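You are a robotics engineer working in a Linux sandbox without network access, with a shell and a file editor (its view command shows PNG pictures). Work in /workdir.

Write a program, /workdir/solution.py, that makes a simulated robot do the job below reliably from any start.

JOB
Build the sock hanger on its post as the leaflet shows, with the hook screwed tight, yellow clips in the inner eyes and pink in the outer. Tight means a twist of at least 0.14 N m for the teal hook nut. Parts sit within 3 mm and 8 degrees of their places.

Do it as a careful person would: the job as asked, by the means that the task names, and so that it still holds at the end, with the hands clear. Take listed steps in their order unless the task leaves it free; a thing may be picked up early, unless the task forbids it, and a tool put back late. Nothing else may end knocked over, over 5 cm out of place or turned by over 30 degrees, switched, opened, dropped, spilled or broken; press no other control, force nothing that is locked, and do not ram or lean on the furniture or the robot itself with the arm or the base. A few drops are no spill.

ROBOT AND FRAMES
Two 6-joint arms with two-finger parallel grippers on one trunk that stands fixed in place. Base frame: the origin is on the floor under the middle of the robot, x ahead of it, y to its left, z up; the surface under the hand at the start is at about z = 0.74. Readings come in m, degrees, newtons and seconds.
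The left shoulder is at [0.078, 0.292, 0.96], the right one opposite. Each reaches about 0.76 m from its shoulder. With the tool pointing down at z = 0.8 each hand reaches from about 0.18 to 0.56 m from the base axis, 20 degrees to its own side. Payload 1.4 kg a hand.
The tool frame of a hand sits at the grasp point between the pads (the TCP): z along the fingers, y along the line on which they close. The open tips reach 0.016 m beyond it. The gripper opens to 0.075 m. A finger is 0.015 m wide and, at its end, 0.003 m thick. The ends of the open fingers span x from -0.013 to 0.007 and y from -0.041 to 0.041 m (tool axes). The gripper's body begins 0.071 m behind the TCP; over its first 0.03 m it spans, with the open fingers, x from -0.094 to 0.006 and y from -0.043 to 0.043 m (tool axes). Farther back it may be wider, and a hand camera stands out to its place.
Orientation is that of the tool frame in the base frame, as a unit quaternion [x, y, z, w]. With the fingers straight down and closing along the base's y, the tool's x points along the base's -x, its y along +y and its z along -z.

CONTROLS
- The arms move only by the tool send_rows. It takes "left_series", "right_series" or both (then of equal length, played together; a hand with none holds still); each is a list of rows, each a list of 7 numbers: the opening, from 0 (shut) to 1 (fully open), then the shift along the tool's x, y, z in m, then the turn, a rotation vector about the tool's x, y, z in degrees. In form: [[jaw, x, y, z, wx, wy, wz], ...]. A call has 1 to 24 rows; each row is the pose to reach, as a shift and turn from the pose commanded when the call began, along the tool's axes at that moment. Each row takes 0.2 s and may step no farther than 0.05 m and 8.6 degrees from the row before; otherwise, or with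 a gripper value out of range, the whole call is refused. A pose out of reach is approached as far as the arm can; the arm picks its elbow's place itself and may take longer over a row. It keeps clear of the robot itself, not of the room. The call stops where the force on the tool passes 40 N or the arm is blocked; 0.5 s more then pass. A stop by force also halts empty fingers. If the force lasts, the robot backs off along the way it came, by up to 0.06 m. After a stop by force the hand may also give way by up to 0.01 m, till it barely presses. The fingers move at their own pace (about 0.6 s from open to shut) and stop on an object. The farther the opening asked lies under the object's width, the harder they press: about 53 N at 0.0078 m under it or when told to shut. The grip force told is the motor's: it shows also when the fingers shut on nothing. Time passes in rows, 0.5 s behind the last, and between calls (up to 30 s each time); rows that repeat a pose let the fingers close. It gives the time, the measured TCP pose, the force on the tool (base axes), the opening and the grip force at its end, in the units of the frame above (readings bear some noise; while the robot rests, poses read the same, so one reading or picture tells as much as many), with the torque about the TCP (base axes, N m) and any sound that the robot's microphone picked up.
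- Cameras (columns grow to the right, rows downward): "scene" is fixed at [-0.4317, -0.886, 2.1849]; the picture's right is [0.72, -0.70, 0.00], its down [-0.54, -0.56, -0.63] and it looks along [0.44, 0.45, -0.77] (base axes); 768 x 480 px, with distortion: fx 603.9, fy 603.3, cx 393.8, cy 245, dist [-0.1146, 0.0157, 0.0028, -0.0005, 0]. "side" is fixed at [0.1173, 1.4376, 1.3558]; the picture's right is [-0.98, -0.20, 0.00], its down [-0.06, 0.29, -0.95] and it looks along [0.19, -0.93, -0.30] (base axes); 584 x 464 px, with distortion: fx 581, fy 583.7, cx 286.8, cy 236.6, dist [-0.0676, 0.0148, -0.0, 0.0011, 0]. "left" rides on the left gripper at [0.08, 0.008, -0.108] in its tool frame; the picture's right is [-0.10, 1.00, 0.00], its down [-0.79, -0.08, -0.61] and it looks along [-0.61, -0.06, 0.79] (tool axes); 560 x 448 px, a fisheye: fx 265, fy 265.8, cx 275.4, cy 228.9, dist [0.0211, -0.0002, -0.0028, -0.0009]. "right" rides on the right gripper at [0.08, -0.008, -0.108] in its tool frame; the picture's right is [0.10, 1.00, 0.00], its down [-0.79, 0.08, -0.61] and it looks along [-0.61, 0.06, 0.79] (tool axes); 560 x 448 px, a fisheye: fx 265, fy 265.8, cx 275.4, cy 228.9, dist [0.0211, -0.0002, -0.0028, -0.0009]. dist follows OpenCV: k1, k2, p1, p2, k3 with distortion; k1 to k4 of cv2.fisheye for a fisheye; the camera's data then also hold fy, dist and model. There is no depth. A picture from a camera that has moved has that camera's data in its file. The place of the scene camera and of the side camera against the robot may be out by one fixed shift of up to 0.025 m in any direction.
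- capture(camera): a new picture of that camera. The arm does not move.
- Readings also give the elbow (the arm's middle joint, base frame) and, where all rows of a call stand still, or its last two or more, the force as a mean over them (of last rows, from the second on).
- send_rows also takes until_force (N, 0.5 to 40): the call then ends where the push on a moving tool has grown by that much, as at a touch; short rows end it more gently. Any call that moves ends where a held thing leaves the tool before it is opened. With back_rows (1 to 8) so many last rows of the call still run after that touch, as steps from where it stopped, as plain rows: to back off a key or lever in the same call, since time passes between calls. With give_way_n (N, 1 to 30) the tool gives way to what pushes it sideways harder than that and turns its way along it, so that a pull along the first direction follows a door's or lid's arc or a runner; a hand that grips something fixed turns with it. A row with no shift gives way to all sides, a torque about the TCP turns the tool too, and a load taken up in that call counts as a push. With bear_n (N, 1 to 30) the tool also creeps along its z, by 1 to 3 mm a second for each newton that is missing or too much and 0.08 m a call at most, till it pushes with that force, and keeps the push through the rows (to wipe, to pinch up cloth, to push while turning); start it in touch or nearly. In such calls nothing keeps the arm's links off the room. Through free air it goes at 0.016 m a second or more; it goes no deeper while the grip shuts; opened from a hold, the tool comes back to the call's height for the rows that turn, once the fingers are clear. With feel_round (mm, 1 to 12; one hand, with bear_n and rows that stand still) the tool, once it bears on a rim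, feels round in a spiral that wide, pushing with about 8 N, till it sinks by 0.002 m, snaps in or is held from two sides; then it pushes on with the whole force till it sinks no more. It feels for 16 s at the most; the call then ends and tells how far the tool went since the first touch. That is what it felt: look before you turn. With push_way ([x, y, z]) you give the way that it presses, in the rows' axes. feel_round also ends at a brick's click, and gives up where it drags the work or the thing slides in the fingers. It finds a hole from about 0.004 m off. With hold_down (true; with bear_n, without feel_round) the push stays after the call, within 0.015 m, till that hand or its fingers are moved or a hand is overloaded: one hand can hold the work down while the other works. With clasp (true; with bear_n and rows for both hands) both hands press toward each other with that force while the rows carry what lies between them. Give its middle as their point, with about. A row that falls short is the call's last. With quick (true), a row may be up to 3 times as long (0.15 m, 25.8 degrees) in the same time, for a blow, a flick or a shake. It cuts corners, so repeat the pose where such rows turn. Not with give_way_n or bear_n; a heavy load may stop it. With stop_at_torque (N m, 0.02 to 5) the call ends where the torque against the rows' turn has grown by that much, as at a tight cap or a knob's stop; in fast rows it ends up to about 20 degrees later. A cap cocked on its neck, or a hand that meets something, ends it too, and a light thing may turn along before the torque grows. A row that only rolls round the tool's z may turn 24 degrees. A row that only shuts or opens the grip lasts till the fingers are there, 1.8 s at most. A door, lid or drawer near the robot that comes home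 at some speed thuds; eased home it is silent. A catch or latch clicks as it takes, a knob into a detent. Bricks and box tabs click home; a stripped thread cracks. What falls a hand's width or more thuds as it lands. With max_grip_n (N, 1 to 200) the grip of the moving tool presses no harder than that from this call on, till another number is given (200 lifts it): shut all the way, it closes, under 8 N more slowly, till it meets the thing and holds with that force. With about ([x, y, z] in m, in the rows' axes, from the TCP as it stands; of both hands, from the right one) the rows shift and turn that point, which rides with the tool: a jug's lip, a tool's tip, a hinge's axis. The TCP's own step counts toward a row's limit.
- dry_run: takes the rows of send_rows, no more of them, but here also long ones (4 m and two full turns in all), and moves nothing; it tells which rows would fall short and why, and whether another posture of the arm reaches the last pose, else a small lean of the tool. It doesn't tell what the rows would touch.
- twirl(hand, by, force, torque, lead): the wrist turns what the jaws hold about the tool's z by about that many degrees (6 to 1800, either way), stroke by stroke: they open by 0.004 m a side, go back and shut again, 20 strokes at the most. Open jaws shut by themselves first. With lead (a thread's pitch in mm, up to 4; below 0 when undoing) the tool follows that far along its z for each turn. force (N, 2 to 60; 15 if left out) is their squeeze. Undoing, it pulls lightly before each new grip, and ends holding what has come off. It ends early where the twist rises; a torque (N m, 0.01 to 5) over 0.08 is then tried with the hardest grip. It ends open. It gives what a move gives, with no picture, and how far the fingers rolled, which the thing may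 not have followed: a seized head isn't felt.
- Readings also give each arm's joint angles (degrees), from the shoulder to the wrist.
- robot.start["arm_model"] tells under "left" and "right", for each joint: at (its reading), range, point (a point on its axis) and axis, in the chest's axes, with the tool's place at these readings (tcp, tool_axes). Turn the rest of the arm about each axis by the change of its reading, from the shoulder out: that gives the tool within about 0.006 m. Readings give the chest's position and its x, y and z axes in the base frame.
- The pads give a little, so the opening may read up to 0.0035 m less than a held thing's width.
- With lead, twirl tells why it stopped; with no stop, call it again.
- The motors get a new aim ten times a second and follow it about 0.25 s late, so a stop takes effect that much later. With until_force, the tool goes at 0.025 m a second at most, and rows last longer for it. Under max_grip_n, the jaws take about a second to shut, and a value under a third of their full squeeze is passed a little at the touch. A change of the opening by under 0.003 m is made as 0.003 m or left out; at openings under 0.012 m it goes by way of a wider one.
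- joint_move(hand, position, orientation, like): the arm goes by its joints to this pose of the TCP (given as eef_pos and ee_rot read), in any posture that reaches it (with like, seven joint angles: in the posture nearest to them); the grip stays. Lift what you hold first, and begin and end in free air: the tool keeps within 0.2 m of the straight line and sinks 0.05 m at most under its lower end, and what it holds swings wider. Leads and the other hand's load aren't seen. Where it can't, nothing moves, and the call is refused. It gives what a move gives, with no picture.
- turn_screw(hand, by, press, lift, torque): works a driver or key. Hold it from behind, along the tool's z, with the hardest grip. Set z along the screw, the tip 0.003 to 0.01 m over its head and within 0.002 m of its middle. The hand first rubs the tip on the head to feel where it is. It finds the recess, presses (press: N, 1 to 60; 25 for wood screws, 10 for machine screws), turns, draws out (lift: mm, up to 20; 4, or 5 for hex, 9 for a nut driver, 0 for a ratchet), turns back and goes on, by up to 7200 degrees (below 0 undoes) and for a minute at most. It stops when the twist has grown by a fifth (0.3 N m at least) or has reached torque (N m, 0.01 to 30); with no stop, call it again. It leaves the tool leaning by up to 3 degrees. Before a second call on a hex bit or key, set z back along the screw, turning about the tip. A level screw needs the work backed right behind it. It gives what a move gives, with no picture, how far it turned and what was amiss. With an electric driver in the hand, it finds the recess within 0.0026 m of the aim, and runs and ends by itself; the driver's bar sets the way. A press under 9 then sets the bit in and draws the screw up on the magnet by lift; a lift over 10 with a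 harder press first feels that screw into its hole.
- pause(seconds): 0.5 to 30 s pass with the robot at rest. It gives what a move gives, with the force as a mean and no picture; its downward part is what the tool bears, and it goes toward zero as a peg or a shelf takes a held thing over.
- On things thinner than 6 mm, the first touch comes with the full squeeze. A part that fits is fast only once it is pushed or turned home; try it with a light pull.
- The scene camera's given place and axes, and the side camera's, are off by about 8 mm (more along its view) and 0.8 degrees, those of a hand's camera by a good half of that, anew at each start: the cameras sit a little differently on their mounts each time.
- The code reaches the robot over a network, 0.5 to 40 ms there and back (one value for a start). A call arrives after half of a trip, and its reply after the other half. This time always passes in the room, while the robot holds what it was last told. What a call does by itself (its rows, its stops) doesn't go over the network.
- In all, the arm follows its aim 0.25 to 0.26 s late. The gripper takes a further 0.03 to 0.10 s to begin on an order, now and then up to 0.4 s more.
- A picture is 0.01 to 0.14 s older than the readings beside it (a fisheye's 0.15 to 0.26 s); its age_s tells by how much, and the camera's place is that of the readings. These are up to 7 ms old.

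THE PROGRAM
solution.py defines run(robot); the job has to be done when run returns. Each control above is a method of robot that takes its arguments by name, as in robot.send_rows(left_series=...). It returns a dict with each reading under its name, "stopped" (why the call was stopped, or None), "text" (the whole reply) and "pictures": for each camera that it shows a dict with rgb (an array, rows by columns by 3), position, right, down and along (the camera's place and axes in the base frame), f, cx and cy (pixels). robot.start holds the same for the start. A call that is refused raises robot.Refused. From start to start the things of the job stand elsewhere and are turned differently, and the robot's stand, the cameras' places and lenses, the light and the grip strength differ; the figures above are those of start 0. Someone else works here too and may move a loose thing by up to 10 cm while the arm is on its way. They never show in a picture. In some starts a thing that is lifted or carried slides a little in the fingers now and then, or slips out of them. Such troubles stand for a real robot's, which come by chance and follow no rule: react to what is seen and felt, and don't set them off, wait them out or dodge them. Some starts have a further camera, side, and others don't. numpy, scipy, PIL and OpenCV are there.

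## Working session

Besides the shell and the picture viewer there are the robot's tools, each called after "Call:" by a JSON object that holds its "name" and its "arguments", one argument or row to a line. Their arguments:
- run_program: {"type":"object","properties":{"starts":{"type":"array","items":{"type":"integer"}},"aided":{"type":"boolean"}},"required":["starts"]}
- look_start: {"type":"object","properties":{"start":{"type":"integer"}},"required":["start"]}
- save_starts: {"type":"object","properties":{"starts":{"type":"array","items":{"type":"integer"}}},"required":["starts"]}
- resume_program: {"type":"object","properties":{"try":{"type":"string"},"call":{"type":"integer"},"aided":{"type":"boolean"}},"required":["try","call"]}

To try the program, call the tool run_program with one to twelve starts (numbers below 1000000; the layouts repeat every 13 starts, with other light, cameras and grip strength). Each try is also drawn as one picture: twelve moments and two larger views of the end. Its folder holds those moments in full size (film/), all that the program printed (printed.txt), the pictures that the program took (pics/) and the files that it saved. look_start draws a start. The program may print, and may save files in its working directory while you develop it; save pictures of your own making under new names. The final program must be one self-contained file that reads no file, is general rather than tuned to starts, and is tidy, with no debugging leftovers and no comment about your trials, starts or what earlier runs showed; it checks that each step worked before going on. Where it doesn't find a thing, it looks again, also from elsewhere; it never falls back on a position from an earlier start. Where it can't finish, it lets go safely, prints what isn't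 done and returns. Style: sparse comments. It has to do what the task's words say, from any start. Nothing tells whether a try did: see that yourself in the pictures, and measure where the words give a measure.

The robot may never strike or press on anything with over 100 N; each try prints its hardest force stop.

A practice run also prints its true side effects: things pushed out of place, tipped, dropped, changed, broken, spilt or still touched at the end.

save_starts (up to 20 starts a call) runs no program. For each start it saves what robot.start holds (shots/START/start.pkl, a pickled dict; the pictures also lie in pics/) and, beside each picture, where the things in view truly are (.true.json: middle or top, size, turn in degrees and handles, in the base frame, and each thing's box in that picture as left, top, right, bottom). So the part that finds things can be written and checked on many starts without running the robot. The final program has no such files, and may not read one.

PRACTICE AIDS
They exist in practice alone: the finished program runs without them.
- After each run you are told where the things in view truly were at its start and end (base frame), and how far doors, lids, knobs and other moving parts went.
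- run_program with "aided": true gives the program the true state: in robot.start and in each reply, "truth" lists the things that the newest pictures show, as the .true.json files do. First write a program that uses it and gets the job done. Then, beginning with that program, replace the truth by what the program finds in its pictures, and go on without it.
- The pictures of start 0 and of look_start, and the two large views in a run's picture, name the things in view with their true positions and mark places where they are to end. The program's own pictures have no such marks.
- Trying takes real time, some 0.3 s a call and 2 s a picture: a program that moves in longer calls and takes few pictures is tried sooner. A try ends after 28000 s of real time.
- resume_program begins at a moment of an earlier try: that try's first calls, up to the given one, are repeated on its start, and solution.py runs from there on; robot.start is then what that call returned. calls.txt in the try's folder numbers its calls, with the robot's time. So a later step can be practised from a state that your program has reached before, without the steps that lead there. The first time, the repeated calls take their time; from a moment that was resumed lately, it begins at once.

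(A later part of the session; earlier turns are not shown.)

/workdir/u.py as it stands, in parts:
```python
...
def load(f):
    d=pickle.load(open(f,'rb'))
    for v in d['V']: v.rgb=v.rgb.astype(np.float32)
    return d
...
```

```bash
cd /workdir; cat src/j_build.py; cat t30.py; cat t47.py t48.py
```

```text
from i_skills import *


# ---------------------------------------------------------------- the job

TIGHT = 0.3
STROKE = 90 * DEG
ON_STUD = spread((0.3, 0.3, 1.5), (0.5, 0.5, 8))


def heading(pose):
    return math.atan2(pose[1, 0], pose[0, 0])


def hook_grip(nut, turn, pitch, up=0.0):
    return tool_pose([0, 0, nut.pose[2, 3] + (RING_HEIGHT - 4) * MM + up], turn, pitch)


def roll(arm, nut, start, end, pitch, up=0.0, **options):
    shares = np.linspace(0, 1, 2 + int(abs(end - start) / (6 * DEG)))[1:]
    return arm.trace([hook_grip(nut, start + (end - start) * share, pitch, up) for share in shares], **options)


class Builder(Handler):
    def __init__(self, robot):
        super().__init__(robot)
        self.tight, self.twists = False, []

    def places(self, kind):
        if kind in CLIPS:
            return [Station(kind, EYES[kind], entries=ENTRIES[kind], host=host) for host in self.world.of(ARM) if self.seated(host)]
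        return [Station(kind, pose, any_turn=kind is NUT, entries=ENTRIES[kind]) for pose in PLACES[kind]]

    def seated(self, part):
        kind = part.kind
        for pose in (station.pose @ twin for station in self.places(kind) for twin in kind.symmetries[:1 if kind.round else 2]):
            miss, axes = (part.pose - pose)[:3, 3] / MM, (part.pose * pose)[:3, :3].sum(0)
            if (np.hypot(*miss[:2]) < 3 and -3 - THREAD * (kind is NUT) < miss[2] < 3
                    and axes[0 if kind is ARM else 2:].min() > math.cos(6 * DEG)):
                return True
        return False

    def unseated(self, kind):
        return [part for part in self.world.of(kind) if not self.seated(part)]

    def carry(self, part, step):
        """Does one step; after a mishap it frees the hands and looks for the part again."""
        log("STEP", part.kind.name, show(part.pose), step.arm.hand, desc(step.tool), "c%.1f" % step.cost, step.target and show(step.target.pose))  # dbg
        try:
            self.take(part, step)
            self.put(step.arm, step.target) if step.target else self.set_down(step.arm)
            if step.target and step.target.host and not self.seated(part):
                self.find_again(part)
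        except Mishap as mishap:
            print(f"Trying again: {mishap}.")
            log("MISHAP", mishap)  # dbg
            self.planner.spurned.append((step.arm, step.tool))
            self.free_hands()
            self.find_again(step.target and step.target.host, part)
        checkpoint(self)  # dbg

    def find_again(self, *parts):
        for part in filter(None, parts):
            views = self.inspect(part.centre + AROUND_SPOT / 2, 2)
            try:
                self.refit(part, views, 2, 2)
            except Mishap:
                self.world.parts.remove(part)
                self.survey(part.centre)

    def advance(self, parts, goals):
        """Brings one of the parts a step nearer to one of its goals; False if no hand gets at any."""
        for plan in (lambda part: self.planner.first_step(part, goals(part)), self.planner.odd_step):
            steps = [(part, step) for part in parts for step in [plan(part)] if step]
            if steps:
                self.carry(*min(steps, key=lambda pair: pair[1].cost))
                return True
        return False

    def strays(self):
        return [part for kind in CLIPS for part in self.unseated(kind) if apart(kind, kind.stows, part.pose).min() > 6 * MM]

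    def tidy(self):
        """Hangs stray clips in the racks while there is still room to turn them."""
        for _ in range(8 * len(self.strays())):
            if not self.advance(self.strays(), self.planner.stows):
                return

    def install(self, kind):
        def goals(part):
            places = self.places(kind)
            return [places[i] for i in self.planner.vacant(part, [station.pose for station in places])]

        for _ in range(12 + 6 * kind.count):
            parts = self.unseated(kind)
            if not parts and not self.world.missing(kind):
                self.check([kind])
                if not self.unseated(kind) and not self.world.missing(kind):
                    return
            elif not self.advance([part for part in parts if goals(part)], goals):
                self.world.parts = [part for part in self.world.parts if part not in parts]
                self.survey()
        raise Mishap(f"not every {kind.name} could be put in its place")

    def check(self, kinds):
        """Looks the hanger over from two sides."""
        parts = [part for kind in kinds for part in self.world.of(kind)]
        views = self.inspect(np.array([part.centre for part in self.world.parts if self.seated(part)]), 2, lowest=0.9)
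        for part in parts:
            try:
                self.refit(part, views, (1, 1, 2), 1.5)
                truth(part)  # dbg
            except Mishap:
                self.find_again(part)

    def watch_nut(self, arm, nut):
        nut.pose, nut.cover = placed(0, 0, nut.pose[2, 3] / MM, heading(nut.pose)), ON_STUD
        self.refit(nut, [self.look(arm)])
        truth(nut)  # dbg

    def screw_stance(self, nut):
        """The hand, the middle heading and the pitch that leave the joints most room through a half turn."""
        def merit(stance):
            arm, middle, pitch = stance
            tools = hook_grip(nut, middle + np.linspace(-STROKE, STROKE, 9), pitch)
            return min(8 * DEG, *(slack(arm.calibration.joints(tool, arm.way)) for tool in tools)) - pitch / 10

        return max(((arm, math.atan2(*-arm.calibration.shoulder[1::-1, 3]) + lead * DEG, pitch * DEG)
                    for arm in self.arms for lead in (0, -10, 10) for pitch in range(20, 41, 5)), key=merit)

    def twist(self, back=1):
        """How far a recent torque reading lies over those of the freely running nut."""
        return self.twists[-back] - np.percentile(self.twists, 25) if len(self.twists) >= back else 0.0

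    def stroke(self, arm, nut, turn, end, pitch):
        """Turns the gripped hook toward a heading, in short steps once it goes hard; gives the heading reached."""
        stops, stopped = 0, False
        while turn > end + 2 * DEG and not self.tight:
            hard = stopped or self.twist() > 0.08
            goal = max(end, turn - (8 if hard else 60) * DEG)
            stopped = not roll(arm, nut, turn, goal, pitch, -MM, free=False, stop_at_torque=1.0 if hard else 0.3)
            stops += stopped
            if stops > 6 or not arm.gripping:
                raise Mishap("the hook does not turn")
            if stopped:
                turn += wrap(heading(arm.tool) + math.pi - turn)
            else:
                self.twists.append(arm.reading("torque")[2])
                turn, self.tight = goal, self.twist() > TIGHT and self.twist(2) > 0.7 * TIGHT
                log("  twist", round(turn / DEG), arm.reading("torque") * 100, "%.2f" % self.twist(), "%.1f" % ((arm.aim - arm.q)[5] / DEG))  # dbg
        return turn

    def screw(self, nut):
        """Turns the hook clockwise in half turns until the twist has grown enough."""
        arm, middle, pitch = self.screw_stance(nut)
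        log("screw", arm.hand, middle / DEG, pitch / DEG)  # dbg

        def first_turn():
            return middle - STROKE + 12 * DEG + (heading(nut.pose) - middle + STROKE - 12 * DEG) % math.pi

        turn, arm.opening = first_turn(), 64 * MM
        self.park(self.arms[arm is self.arms[0]])
        arm.set_jaw(arm.opening)
        self.travel(arm, arm.calibration.joints(hook_grip(nut, turn, pitch, 50 * MM), arm.way))
        self.watch_nut(arm, nut)
        self.reach(arm, hook_grip(nut, turn, pitch))
        for _ in range(16):
            self.watch_nut(arm, nut)
            turn += wrap(2 * (heading(nut.pose) - turn)) / 2
            self.reach(arm, hook_grip(nut, turn, pitch))
            arm.set_jaw(0)
            if not 3 * MM < arm.width < 10 * MM:
                raise Mishap("the hook was not caught")
            hold, arm.grip = inv(arm.tool) @ nut.pose, arm.width
            turn = self.stroke(arm, nut, turn, middle - STROKE, pitch)
            nut.pose = arm.tool @ hold
            arm.relax()
            arm.set_jaw(arm.opening)
            if self.tight:
                break
            roll(arm, nut, turn, first_turn(), pitch)
            turn = first_turn()
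        self.watch_nut(arm, nut)
        self.reach(arm, hook_grip(nut, turn, pitch, 50 * MM))

    def tighten(self):
        for _ in range(4):
            self.install(NUT)
            nut, = self.world.of(NUT)
            try:
                self.tight or self.screw(nut)
            except Mishap as mishap:
                print(f"Trying again: {mishap}.")
                log("MISHAP", mishap)  # dbg
                self.free_hands()
                self.find_again(nut)
            checkpoint(self)  # dbg
            if self.tight and self.seated(nut) and nut.pose[2, 3] < (NUT_SEAT + 2.5) * MM:
                return self.check([ARM])
            self.tight = False
        raise Mishap("the hook nut could not be screwed tight")

    def build(self):
        self.wake()
        self.survey()
        checkpoint(self)  # dbg
        self.assemble()

    def assemble(self):
        self.tidy()
        self.install(ARM)
        self.install(DISC)
        self.tighten()
        for _ in range(2):
            for kind in CLIPS:
                if self.unseated(kind) or self.world.missing(kind):
                    self.install(kind)
            self.check(KINDS)

    def undone(self):
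        counts = {kind: len(self.unseated(kind)) + self.world.missing(kind) for kind in KINDS}
        return [f"{count} {kind.name}(s) not in place" for kind, count in counts.items() if count] + ["hook not tight"] * (not self.tight)


def run(robot):
    builder = Builder(robot)
    try:
        builder.build()
    except (Mishap, robot.Refused) as mishap:
        print(f"Stopped: {mishap}.")
        builder.free_hands()
    for arm in builder.arms:
        with contextlib.suppress(Mishap, robot.Refused):
            builder.park(arm)
    print("Not done: " + "; ".join(builder.undone()) + "." if builder.undone() else "The sock hanger is built.")
from t20 import *
def job(W,P,part,goals,tag=''):
    for i in range(5):
        t=time.time();s=P.first_step(part,goals);odd=s is None
        if odd: s=P.odd_step(part)
        if s is None: print('  ',part.kind.name,'NONE',show(part.pose),'%.1fs'%(time.time()-t));return False
        a=s.arm;a.held,a.hold,a.width,a.opening=part,s.hold,s.width,s.opening
        if odd:
            sk=gap(s.tool@s.hold,part.pose)[5]/DEG;T=P.landing(a);T=None if T is None else T@s.hold
        else: T=P.best_pose(a,s.target)
        a.held=None
        if T is None: print('no best pose');return False
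        q=a.calibration.rough_joints(s.tool)/DEG
        print('  ',part.kind.name[:6],a.hand[0],'c%.1f'%s.cost,'w%.0f/%.0f'%(s.width/MM,s.opening/MM),desc(s.tool),'el%.0f'%q[2],('ODD sk%.0f %s'%(sk,(s.way_out[1]/U).round())) if odd else 'slide' if len(s.way_out)>1 else '','->',desc(T@inv(s.hold)),'GOAL' if s.target in goals else 'up%.1f'%T[2,2],'%.0fs'%(time.time()-t))
        part.pose=T
        if s.target in goals: return True
if __name__=='__main__':
  for n in map(int,sys.argv[2:]):
    W,P=real(n);print('layout',n)
    if 'c' in sys.argv[1]:
      for p in W.parts:
        if p.kind in CLIPS and apart(p.kind,p.kind.stows,p.pose).min()>.008: job(W,P,p,P.stows(p))
    if 'n' in sys.argv[1]:
      for k in KINDS[:2]:
        for p,T in zip([p for p in W.parts if p.kind is k],PLACES[k]): p.pose=T
      p=[p for p in W.parts if p.kind is NUT][0];job(W,P,p,[Station(NUT,PLACES[NUT][0],any_turn=True)])
from u import *
import re
from scipy.optimize import least_squares
o=pickle.load(open('runs/025_start3/dry.pkl','rb'))
good=[];bad=[]
for T,t in o:
    m=re.search(r'row (\d+): the arm would meet',t)
    k=int(m[1])-1 if m else len(T)
    if k: good.append(T[k-1])
    if m and k: bad.append(T[k])
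good,bad=np.array(good),np.array(bad)
def D(T,p):
    x1,z1,y0,r,zt=p[:5];s=p[5:].reshape(-1,4);s=np.concatenate([s,s*[1,-1,1,1]]);P=apply(T,s[:,:3])
    d=np.stack([P[...,0]-x1,P[...,2]-z1,y0-P[...,1]],-1)
    box=np.linalg.norm(np.maximum(d,0),axis=-1)+np.minimum(d.max(-1),0)
    post=np.hypot(np.hypot(P[...,0]-.06,P[...,1]+.3),np.maximum(P[...,2]-zt,0))-r
    return np.minimum(box,post)-s[:,3]
rng=np.random.default_rng(0);best=[]
for i in range(40):
    p0=np.r_[.16,.88,-.44,.05,1.,-.09,.02,-.06,.01,0,.04,-.06,.01,.09,.01,-.11,.02,0,.02,0.01,.01]+rng.normal(0,.012,21)
    r=least_squares(lambda p:np.r_[np.minimum(D(good,p).min(1)-.001,0),np.maximum(D(bad,p).min(1)+.001,0),.02*(p-p0)],p0,loss='soft_l1',f_scale=.003)
    best.append((r.cost,r.x))
for c,p in sorted(best,key=lambda x:x[0])[:3]:
    g,b=D(good,p),D(bad,p);print((p[:5]/MM).round(),(p[5:].reshape(-1,4)/MM).round().tolist(),np.sort(g.min(1))[:4]/MM,np.sort(b.min(1))[::-1][:4]/MM,np.bincount(b.argmin(1)%4))
import sys;sys.path.insert(0,'/workdir/src')
from j_build import *
import glob,re
REF=np.radians([0,35,85,55,0,0])
def phys(c,q):
    s=(forward(c.hand,REF)-forward(c.hand,c.true_joints(REF,0)))[:3,3]
    T=shifted(forward(c.hand,c.true_joints(q,0)),s);p=inverse(c.hand,T)
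    w=T[:3,3]-T[:3,:3]@LINKS[5]-SHOULDER[c.hand];pitch=p[1:4].sum();reach=math.hypot(math.hypot(*w[:2])-.02-.074*math.sin(pitch),w[2]-.074*math.cos(pitch))
    return p,(.264+math.hypot(.06,.245)-reach)/MM
rows=[]
for R in sorted(glob.glob('runs/02[23]*')):
    cps=sorted(glob.glob(R+'/cp/*.pkl'),key=lambda s:int(s.split('/')[-1][:-4]));w=restore(cps[min(3,len(cps)-1)],None);C={a.hand:a.calibration for a in w.arms}
    if R.endswith('023_start3'):
        for q in np.radians([[-25.1,50.3,48.2,80.3,17,0],[-25,60.2,37.3,76.9,17,77],[-25.5,66.1,31.6,73.9,13,74],[-9,54.1,45.5,78.9,11,-88],[-25,59.3,39,78.8,-17,77]]): p,m=phys(C['right'],q);print('block',p/DEG,'%.1f'%m)
    f=open(R+'/moves.pkl','rb')
    try:
        while 1:
            c,h,start,path,before,aim,q,lead,way,free=pickle.load(f)
            p,m=phys(C[h],path[-1]);g=gap(forward(h,q),forward(h,path[-1]))/U
            if free and (p[3]>84*DEG or m<9): rows.append((round(m,1),R[-10:],c,h[0],(path[-1][1:4]/DEG).round(),(p[1:4]/DEG).round(),((q-path[-1])[1:4]/DEG).round(1),'%.1fmm'%np.linalg.norm(g[:3])))
    except EOFError: pass
    t=open(R+'/replies.txt').read().split('--- ')
    for b in t:
        if 'passed its limit' in b:
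            h='right' if '(right hand)' in b else 'left';q=read_joints({h+'_joint angles':eval(re.search(h+r'_joint angles: (\[.*\])',b)[1]),h+'_eef_pos':np.array(eval(re.search(h+r'_eef_pos: (\[.*\])',b)[1]))},h);p,m=phys(C[h],q)
            if q[2]<60*DEG: print('STOP',R[-10:],b.split()[0],(q/DEG).round(),(p[1:4]/DEG).round(),'%.1f'%m)
print(len(rows))
for r in sorted(rows,key=lambda r:r[0])[::2][:45]: print(*r)
```

```bash
cd /workdir; python3 - <<'E'
import pickle,glob
s=pickle.load(open(sorted(glob.glob('shots/*/start.pkl'))[0],'rb'))
for h in ('left','right'):
    m=s['arm_model'][h]
    print(h,[(j.get('range')) for j in m['joints']] if isinstance(m,dict) and 'joints' in m else m)
E
for r in runs/023*; do echo $r; grep -B3 SLID $r/log.txt | cut -c1-150; done; cat dev.py t20.py; cat rl.sh ml.sh
```

```text
left {'at': [24.79, 5.42, 0.0, 88.49, 85.53, 90.63, 24.54], 'range': [[-148.0, 173.0], [-88.0, 118.0], [0.0, 0.0], [2.0, 175.0], [-88.0, 88.0], [2.0, 178.0], [-118.0, 118.0]], 'point': [[0.06, 0.3, -0.0409], [0.0781, 0.2916, 0.0], [0.0781, 0.2916, 0.0], [0.1008, 0.2811, 0.2628], [0.3264, 0.1769, 0.306], [0.3629, 0.1601, 0.2324], [0.3276, 0.1769, 0.1967]], 'axis': [[0.0, 0.0, -1.0], [0.4193, 0.9079, 0.0], [0.0, 0.0, 0.0], [0.4193, 0.9079, 0.0], [0.4193, 0.9079, 0.0], [0.9078, -0.4193, 0.0098], [-0.0135, -0.0058, 0.9999]], 'slides': [False, False, False, False, False, False, False], 'tcp': [0.2853, 0.1778, 0.0651], 'tool_axes': [[-0.9999, 0.0043, -0.0135], [0.0042, 1.0, 0.0058], [0.0135, 0.0058, -0.9999]]}
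right {'at': [-27.72, 29.53, 0.0, 88.62, 60.79, 90.84, -27.49], 'range': [[-148.0, 173.0], [-88.0, 118.0], [0.0, 0.0], [2.0, 175.0], [-88.0, 88.0], [2.0, 178.0], [-118.0, 118.0]], 'point': [[0.06, -0.3, -0.0409], [0.0777, -0.3093, 0.0], [0.0777, -0.3093, 0.0], [0.1929, -0.3698, 0.2297], [0.4092, -0.4835, 0.167], [0.4453, -0.5025, 0.0937], [0.4107, -0.4849, 0.0577]], 'axis': [[0.0, 0.0, 1.0], [0.4651, 0.8852, 0.0], [0.0, 0.0, 0.0], [0.4651, 0.8852, 0.0], [0.4651, 0.8852, 0.0], [-0.8851, 0.4651, -0.0184], [0.0094, -0.0215, -0.9997]], 'slides': [False, False, False, False, False, False, False], 'tcp': [0.368, -0.4875, -0.0737], 'tool_axes': [[-0.9999, 0.0041, -0.0095], [0.0043, 0.9998, -0.0215], [0.0094, -0.0215, -0.9997]]}
runs/023_start3
runs/023_start4
 756 c189 t398 look r 0.86 83 span 9 [-0.2 -0.1  0.3  0.  -0.  -0. ]
 756 c189 t398 confirm pink clip 0.76 22 abs 0.02 [-0.3 -0.  -0.6  0.2  0.7 -0. ]
 756 c189 t398 confirm pink clip 0.95 19 abs 0.02 [ 0.1 -1.7 -0.7  2.   1.1  0. ]
 756 c189 t398 SLID [-0.3 -0.2  1.8  0.3  2.1 -0.6]
--
1116 c278 t546 look r 0.92 131 span 9 [ 0.3  0.5 -0.   0.1  0.1 -0.1]
1116 c278 t546 confirm pink clip 0.69 42 abs 0.01 [-1.3 -0.1 -0.6 -1.  -0.9  2.2]
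1116 c278 t546 confirm pink clip 0.91 53 abs 0.00 [ -1.5  -0.1  -1.4  -6.  -11.2   4.9]
1116 c278 t546 SLID [  1.8  -0.8   0.3  -2.9 -12.7  -3.9]
runs/023_start7
1672 c460 t754 look r 0.90 214 span 9 [ 0.2 -0.8  0.  -0.  -0.  -0. ]
1673 c460 t754 confirm yellow clip 0.69 35 abs 0.00 [-0.2 -0.5 -0.7 -2.4  0.7  0. ]
1673 c460 t754 confirm yellow clip 0.89 40 abs 0.00 [-0.3 -1.  -0.9 -8.4  1.3  0.2]
1673 c460 t754 SLID [-1.1  0.1  0.8 -1.7 -8.3 -0.1]
--
2412 c730 t1126 look r 0.96 233 span 9 [-0.6  0.4 -0.1  0.   0.1 -0. ]
2412 c730 t1126 confirm pink clip 0.74 29 abs 0.01 [-0.5 -0.7  0.  -2.6  0.8  0. ]
2412 c730 t1126 confirm pink clip 0.94 31 abs 0.00 [ -0.6  -0.5   1.5 -11.7   4.2   0.3]
2412 c730 t1126 SLID [ -0.7  -0.3  -1.5  -2.2 -12.3  -0.2]
runs/023_start9
 242 c55 t119 look r 0.96 514 span 9 [-0.2  0.3 -0.1 -0.  -0.1  0.1]
 242 c55 t119 confirm pink clip 0.74 31 abs 0.03 [ 0.  -0.3  0.  -3.1  2.3  0.1]
 243 c55 t119 confirm pink clip 0.88 15 abs 0.03 [-0.2 -0.1 -0.8 -1.5  2.6  0. ]
 243 c55 t119 SLID [-0.7 -0.   0.3  0.2 -3.   0.2]
--
 267 c65 t128 look r 0.96 463 span 9 [-0.3  0.7 -0.2  0.1  0.1  0.1]
 267 c65 t128 confirm pink clip 0.68 13 abs 0.00 [ 0.4  1.2 -0.1  3.8 -0.5  0. ]
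 267 c65 t128 confirm pink clip 0.94 17 abs 0.00 [-0.5 -0.2  0.1 -1.7  1.6  0. ]
 267 c65 t128 SLID [-0.2 -0.1 -0.5 -0.3 -2.3 -0.4]
--
 276 c68 t132 look r 0.96 491 span 9 [-0.  -0.2 -0.1  0.   0.  -0. ]
 276 c68 t132 confirm pink clip 0.67 14 abs 0.00 [0.5 0.1 0.5 1.4 0.1 0. ]
 276 c68 t132 confirm pink clip 0.94 17 abs 0.00 [-0.1  0.2  0.6  0.8 -0.4 -0. ]
 276 c68 t132 SLID [ 0.5 -0.2 -0.3  0.2  0.8  0.3]
--
 284 c70 t133 look r 0.94 448 span 9 [-0.1 -0.1  1.1  0.  -0.1 -0. ]
 284 c70 t133 confirm pink clip 0.70 16 abs 0.00 [ 0.5  0.2  0.5  0.8 -0.9  0. ]
 284 c70 t133 confirm pink clip 0.83 15 abs 0.00 [ 0.2 -0.1  0.3 -0.3 -1.3 -0. ]
 284 c70 t133 SLID [ 0.3  0.2 -0.1 -0.6  0.9 -0.8]
--
 371 c92 t171 look r 0.96 167 span 9 [-0.3 -0.4  0.   0.   0.2 -0.1]
 371 c92 t171 confirm yellow clip 0.74 20 abs 0.00 [ 0.3  0.1  0.9 -0.7 -0.6 -0.1]
 371 c92 t171 confirm yellow clip 0.87 27 abs 0.00 [ 1.4 -0.4 -3.8  4.3  4.   1.4]
 371 c92 t171 SLID [ 1.   0.7  3.9 -0.5  5.8 -1.2]
import sys; sys.path.insert(0,'/workdir/src')
import j_build,traceback
from j_build import *
j_build.print=lambda *a: log('PRINT',*a) if not a[0].startswith('Trying') else None
STATE.update(limit=1700,most=5)
def run(robot):
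    try: j_build.run(Proxy(robot))
    except Enough: log('ENOUGH')
    except Exception: log(traceback.format_exc());raise
from t17 import *
def real(n):
    W,P=setup(n,pickle.load(open(f'layouts/{n}.pkl','rb')));bare,cal=pickle.load(open(f'layouts/state{n}.pkl','rb'))
    W.bare=bare;W.foot=W.BACK[0,0,0]+5*MM*minimum_filter1d(np.cumprod(bare,axis=1).sum(1),5)
    for a,c in zip(P.arms,cal): a.calibration=c
    return W,P
if __name__=='__main__':
  for n in map(int,sys.argv[2:]):
    W,P=real(n);print('layout',n)
    if 'c' in sys.argv[1]:
      for p in W.parts:
        if p.kind in CLIPS and apart(p.kind,p.kind.stows,p.pose).min()>.008: solve(W,P,p,P.stows(p))
    if 'n' in sys.argv[1]:
      for k in KINDS[:2]:
        for p,T in zip([p for p in W.parts if p.kind is k],PLACES[k]): p.pose=T
      p=[p for p in W.parts if p.kind is NUT][0];solve(W,P,p,[Station(NUT,shifted(PLACES[NUT][0],.009*EZ),any_turn=True)])
#!/bin/bash
# rl.sh RUNDIR [exclude] : compact log
grep -v -E " (FOUND|CHECKP${2:+|$2})" runs/$1*/log.txt -h | sed -E 's/^ *[0-9]+ //; s/ t[0-9]+ / /; s/ +/ /g; s/\. / /g; s/\.\]/]/g; s/\[ /[/g; s/ \]/]/g; s/ x\[[^]]*\]//g; s/-0 /0 /g; s/hanger //; s/(yellow|pink) clip/\1/; s/confirm/cf/; s/mine-true/m-t/; s/\.0 tilt/ tilt/' | cut -c1-130
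#!/bin/bash
grep -v -E " (look|confirm|CHECK|line|twist|seat|grip${2:+|$2})" /tmp/mock$1/log.txt | sed -E 's/^ *[0-9]+ //; s/ +/ /g; s/\. / /g; s/ x\[[^]]*\]//g; s/-0 /0 /g' | cut -c1-150
```

```bash
cd /workdir; cat mock.py; cat u.py vc.py t44.py
```

```text
"""Own crude stand-in for the robot: kinematics with errors, flat rendering, attach/drop. For catching code errors only."""
import sys,os,pickle,time,runpy;sys.path.insert(0,'/workdir/src')
from f_world import *
from t5h import HUB as HUBS
class Refused(Exception): pass
def kinds(): return {k.name:k for k in [ARM,DISC,NUT]+CLIPS}
def nominal():
    P=[['hanger arm',frame(np.array([-135,199+57*k,759])*MM)] for k in range(4)]+[['clamp disc',frame(np.array([65,235,757])*MM)],['hook nut',frame([.05,.39,.749])@spin(EZ,1.)@NUT.rests[0]]]
    return P+[[CLIPS[(i+k)%2].name,frame(np.array([x,y,DECK])*MM)@spin(EZ,math.pi/2)] for i,x in enumerate(RACKS) for k,y in enumerate(RACK_HOLES)]
class Mock:
    Refused=Refused
    def __init__(s,n,parts=None):
        s.rng=r=np.random.default_rng(n);st=pickle.load(open(f'/workdir/shots/{n%13}/start.pkl','rb'));s.pic0=st['pictures'];s.B=frame(HUBS[n%13]);s.t=0;s.calls=0
        f=f'/workdir/layouts/{n%13}.pkl';K=kinds()
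        s.parts=[[K[a],T] for a,T in (parts or (pickle.load(open(f,'rb')) if os.path.exists(f) else nominal()))]
        s.q={h:read_joints(st,h) for h in HANDS};s.cmd={h:forward(h,s.q[h]) for h in HANDS};s.w={h:.075 for h in HANDS};s.held={h:None for h in HANDS}
        s.off={h:r.normal(0,2*DEG,6)*[.5,.5,1,1,1,1] for h in HANDS};s.M0={h:inv(s.cmd[h])@View(st['pictures'][h]).pose for h in HANDS}
        s.M={h:nudged(s.M0[h],r.multivariate_normal(np.zeros(6),spread(3,.25))) for h in HANDS};s.worst=0;s.turned=0;s.twist=0
        s.start=s.reply();s.start['pictures']={h:s.shot(h) for h in HANDS}
    def tool(s,h): return inv(s.B)@forward(h,s.q[h]+s.off[h])
    def reply(s,stopped=None):
        d=dict(t=s.t,stopped=stopped,text='')
        for h in HANDS:
            q=s.q[h]*([-1,1,1,1,-1,-1] if h=='left' else 1)+[0,0,0,0,math.pi/2,0];T=forward(h,s.q[h])
            d.update({h+'_joint angles':np.insert(q/DEG,2,0).round(1),h+'_eef_pos':T[:3,3].round(4),h+'_width':s.w[h],h+'_contact_force':[0,0,0],h+'_mean force':[0,0,0],h+'_torque':[0,0,s.twist],h+'_grip_force':50*(s.held[h] is not None)})
        return d
    def shot(s,h):
        p=dict(s.pic0[h]);v=View(p);v.mount=s.M[h];v.width=s.w[h];v.pose=s.tool(h)@v.mount
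        d,c,_=v.render(FIXED+[(k.shape,T) for k,T in s.parts],STEP)
        p['rgb']=np.clip(cv2.GaussianBlur(PAINT[c]*(d>0)[...,None],(0,0),.6*STEP)+s.rng.normal(0,1.5,c.shape+(3,)),0,255).astype(np.uint8)
        C=forward(h,s.q[h])@s.M0[h];p.update(position=C[:3,3],right=C[:3,0],down=C[:3,1],along=C[:3,2]);return p
    def capture(s,camera): s.calls+=1;return dict(pictures={camera:s.shot(camera)})
    def joint_move(s,hand,position,orientation,like): s.calls+=1;s.cmd[hand]=frame(position,Rotation.from_quat(orientation).as_matrix());return s.reply()
    def pause(s,seconds): s.t+=seconds;return s.reply()
    def gap(s,pts,skip): return min([sh.distance(apply(inv(T),pts)).min() for sh,T in FIXED+[(p[0].shape,p[1]) for p in s.parts if p is not skip]])
    def jaws(s,h,w):
        T=s.tool(h)
        if s.held[h] is not None and w>s.w[h]+.002:
            p=s.held[h][0];s.held[h]=None
            for T in ([placed(0,0,841.4-min(s.turned/360,4.5)*1.42,math.atan2(p[1][1,0],p[1][0,0]))] if p[0] is NUT else [frame(Q[:3,3],along(EZ,p[1][:3,0])) for Q in np.concatenate([p[0].stows,PLACES[p[0]]])] if p[0].round else []):
                if np.linalg.norm((T-p[1])[:3,3])<.005 and p[1][2,2]>.97: p[1]=T;s.w[h]=w;return
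            p[1]=shifted(p[1],.003*EZ)
            for _ in range(400):
                if s.gap(apply(shifted(p[1],-.0005*EZ),p[0].shape.edges[:,0]),p)<-.0001: break
                p[1]=shifted(p[1],-.0005*EZ)
        if s.held[h] is None:
            for p in s.parts:
                e=apply(inv(T)@p[1],p[0].shape.edges[:,0]);e=e[(e[:,2]<.016)&(e[:,2]>-.05)&(e[:,0]<.007)&(e[:,0]>-.020+e[:,2])&(abs(e[:,1])<s.w[h]/2+.001)]
                if len(e) and np.ptp(e[:,1])>w:
                    p[1]=shifted(p[1],-T[:3,1]*(e[:,1].max()+e[:,1].min())/2);s.held[h]=(p,inv(T)@p[1]);w=np.ptp(e[:,1]);break
            s.w[h]=w
    def scatter(s,p):
        for _ in range(500):
            T=frame(np.r_[p[1][:2,3]+s.rng.uniform(-.08,.08,2),.749])@spin(EZ,s.rng.uniform(0,7))@p[0].rests[1 if p[0] is NUT else 0];sk=apply(T,p[0].skin)
            if on_board(sk,0).all() and s.gap(sk+.002*EZ,p)>.001: p[1]=T;return
    def send_rows(s,left_series=None,right_series=None,**kw):
        h,rows=('left',left_series) if left_series else ('right',right_series);s.calls+=1
        if not 0<len(rows)<=24: raise Refused('rows')
        T0=last=s.cmd[h];stopped=None
        for r in rows:
            T=T0@frame(r[1:4],rot(np.radians(r[4:])));g=gap(T,last);last=T
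            if np.linalg.norm(g[:3])>.05 or np.linalg.norm(g[3:])>8.6*DEG: raise Refused('step')
        if TROUBLE and s.held[h] is not None and s.tool(h)[2,3]>.85 and len(rows)>8 and not(s.held[h][0][0] is NUT and s.w[h]<.01):
            u=s.rng.random()
            if u<.06: print('MOCK slide');s.held[h]=(s.held[h][0],nudged(s.held[h][1],np.r_[s.rng.normal(0,.002),0,.003,0,s.rng.normal(0,.15),0]))
            elif u<.1:
                p=s.held[h][0];s.held[h]=None;s.w[h]=0;s.scatter(p);print('MOCK drop',p[0].name,(p[1][:3,3]/MM).round());return s.reply('left the tool')
        if TROUBLE and s.held[h] is None and s.t>110 and s.rng.random()<.02:
            c=[p for p in s.parts if np.hypot(*p[1][:2,3])>.15 and .05<np.linalg.norm((p[1]-s.tool(h))[:3,3])<.2]
            if c: s.scatter(c[0]);print('MOCK moved',c[0][0].name,(c[0][1][:3,3]/MM).round())
        for r in rows:
            T=T0@frame(r[1:4],rot(np.radians(r[4:])));c=inverse(h,T);s.t+=.2
            if slack(c)<-2.5*DEG: print('MOCK limit',h,(c/DEG).round())
            q0=s.q[h];lag=FRICTION_LAG+s.rng.normal(0,.06*DEG,6);s.q[h]=np.clip(q0,c-lag,c+lag);s.cmd[h]=T;s.jaws(h,r[0]*.075)
            tool=s.tool(h);p=s.held[h] and s.held[h][0]
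            if p:
                N=tool@s.held[h][1]
                if p[0] is NUT and s.w[h]<.01 and np.hypot(*N[:2,3])<.005 and N[2,3]<.844: s.turned-=gap(N,p[1])[5]/DEG;s.twist=.07+max(0,s.turned-1620)*.008
                p[1]=N
            pts=np.concatenate([apply(F,sh.edges[::3,0]) for sh,F in gripper_items(tool,s.w[h])[:2]]+([apply(p[1],p[0].skin)] if p else []))
            d=s.gap(pts,p)
            if d<-.0012 and not(p and (p[0] is NUT and np.hypot(*p[1][:2,3])<.005 or p[0] in CLIPS and p[1][2,2]>.97 and apart(p[0],p[0].stows,frame(np.r_[p[1][:2,3],.817])).min()<.003)): print('MOCK hit %.1f'%(d/MM),h,(tool[:3,3]/MM).round(),p and p[0].name);s.worst=min(s.worst,d)
        s.t+=.5;return s.reply(stopped)
STEP=1;TROUBLE=int(os.environ.get('TROUBLE',0))
if __name__=='__main__':
    D='/tmp/mock'+sys.argv[1];os.system('rm -rf '+D);os.makedirs(D);os.chdir(D);t=time.time();m=Mock(int(sys.argv[1]))
    runpy.run_path(sys.argv[2] if len(sys.argv)>2 else '/workdir/solution.py')['run'](m)
    print('mock: sim %.0f s, %d calls, real %.0f s'%(m.t,m.calls,time.time()-t))
import sys; sys.path.insert(0,'/workdir/src')
from f_world import *
import pickle,glob,time
from mont import mont
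np.set_printoptions(precision=2,suppress=True,linewidth=170)
U=np.r_[[MM]*3,[DEG]*3]
def load(f):
    d=pickle.load(open(f,'rb'))
    for v in d['V']: v.rgb=v.rgb.astype(np.float32)
    return d
def show(T): return '%s z%s x%s'%((T[:3,3]/MM).round(1),T[:3,2].round(2),T[:3,0].round(2))
def overlay(v,items,idx=None,scale=2,around=None,size=120):
    sc=Scene(items+gripper_items(v.tool,v.width));o=Outline(v,sc,range(len(items)) if idx is None else idx,3,3000)
    im=cv2.resize(np.uint8(v.rgb[...,::-1]),None,fx=scale,fy=scale,interpolation=cv2.INTER_CUBIC)
    for p in o.pixels: cv2.circle(im,tuple(int(round(x)) for x in (p+.5)*scale-.5),0 if scale<4 else 1,(0,0,255),-1)
    if around is not None:
        c=(v.project(around)*scale).astype(int);s=size*scale//2;im=np.pad(im,((s,s),(s,s),(0,0)))
        c=np.clip(c,0,[im.shape[1]-2*s,im.shape[0]-2*s]);im=im[c[1]:c[1]+2*s,c[0]:c[0]+2*s]
    return im
"""vc.py RUNDIR scale mode call... : views by call number; mode: p plain, f full, t/w/y/k masks"""
from u import *
from f_world import *
def views(R):
    calls=[]
    for l in open(R+'/log.txt'):
        w=l.split()
        if len(w)>3 and w[3]=='look' and int(w[1][1:]) not in calls: calls.append(int(w[1][1:]))
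    return dict(zip(calls,sorted(glob.glob(R+'/views/*.pkl'))))
def load(R,c):
    V=views(R);k=max(x for x in V if x<=c);v=pickle.load(open(V[k],'rb'));v.rgb=v.rgb.astype(np.float32);return v
if __name__=='__main__':
    R=glob.glob('/workdir/runs/%s*'%sys.argv[1])[0];sc=float(sys.argv[2]);mode=sys.argv[3];ims=[]
    for c in sys.argv[4:]:
        v=load(R,int(c));im=v.rgb.astype(np.uint8)
        for m,col in (('t',TEAL),('w',WHITE),('y',YELLOW),('k',PINK)):
            if m in mode:
                cs,_=cv2.findContours(np.uint8(v.mask(col)),cv2.RETR_LIST,cv2.CHAIN_APPROX_NONE);im=np.ascontiguousarray(im);cv2.drawContours(im,cs,-1,(255,0,0),1)
        im=im[:,:,::-1] if 'f' in mode else im[40:340,110:450,::-1]
        im=cv2.resize(np.ascontiguousarray(im),None,fx=sc,fy=sc,interpolation=cv2.INTER_CUBIC);cv2.putText(im,c,(5,20),0,.6,(0,255,255),2);ims.append(im)
    mont(ims,'/workdir/v/a.png',min(len(ims),int(1420/ims[0].shape[1])),1)
"""zoomed held clip: plain and overlay.  t44.py RUN:call ..."""
from vc import *
from j_build import *
import mock
K=mock.kinds();ims=[]
for a in sys.argv[1:]:
    r,c=a.split(':');R=glob.glob('/workdir/runs/'+r)[0];v=load(R,int(c))
    n,T=min(v.parts,key=lambda p:np.linalg.norm((p[1]-v.tool)[:3,3]))
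    items=[(K[n].shape,T)];mid=apply(T,[0,0,-.015])
    ims+=[overlay(v,items,[],4,mid,90) if 0 else None,overlay(v,items,None,4,mid,90)]
    im=cv2.resize(np.uint8(v.rgb[...,::-1]),None,fx=4,fy=4,interpolation=cv2.INTER_CUBIC);c=(v.project(mid)*4).astype(int);ims[-2]=im[c[1]-180:c[1]+180,c[0]-180:c[0]+180]
mont(ims,'v/a.png',4,1)
```

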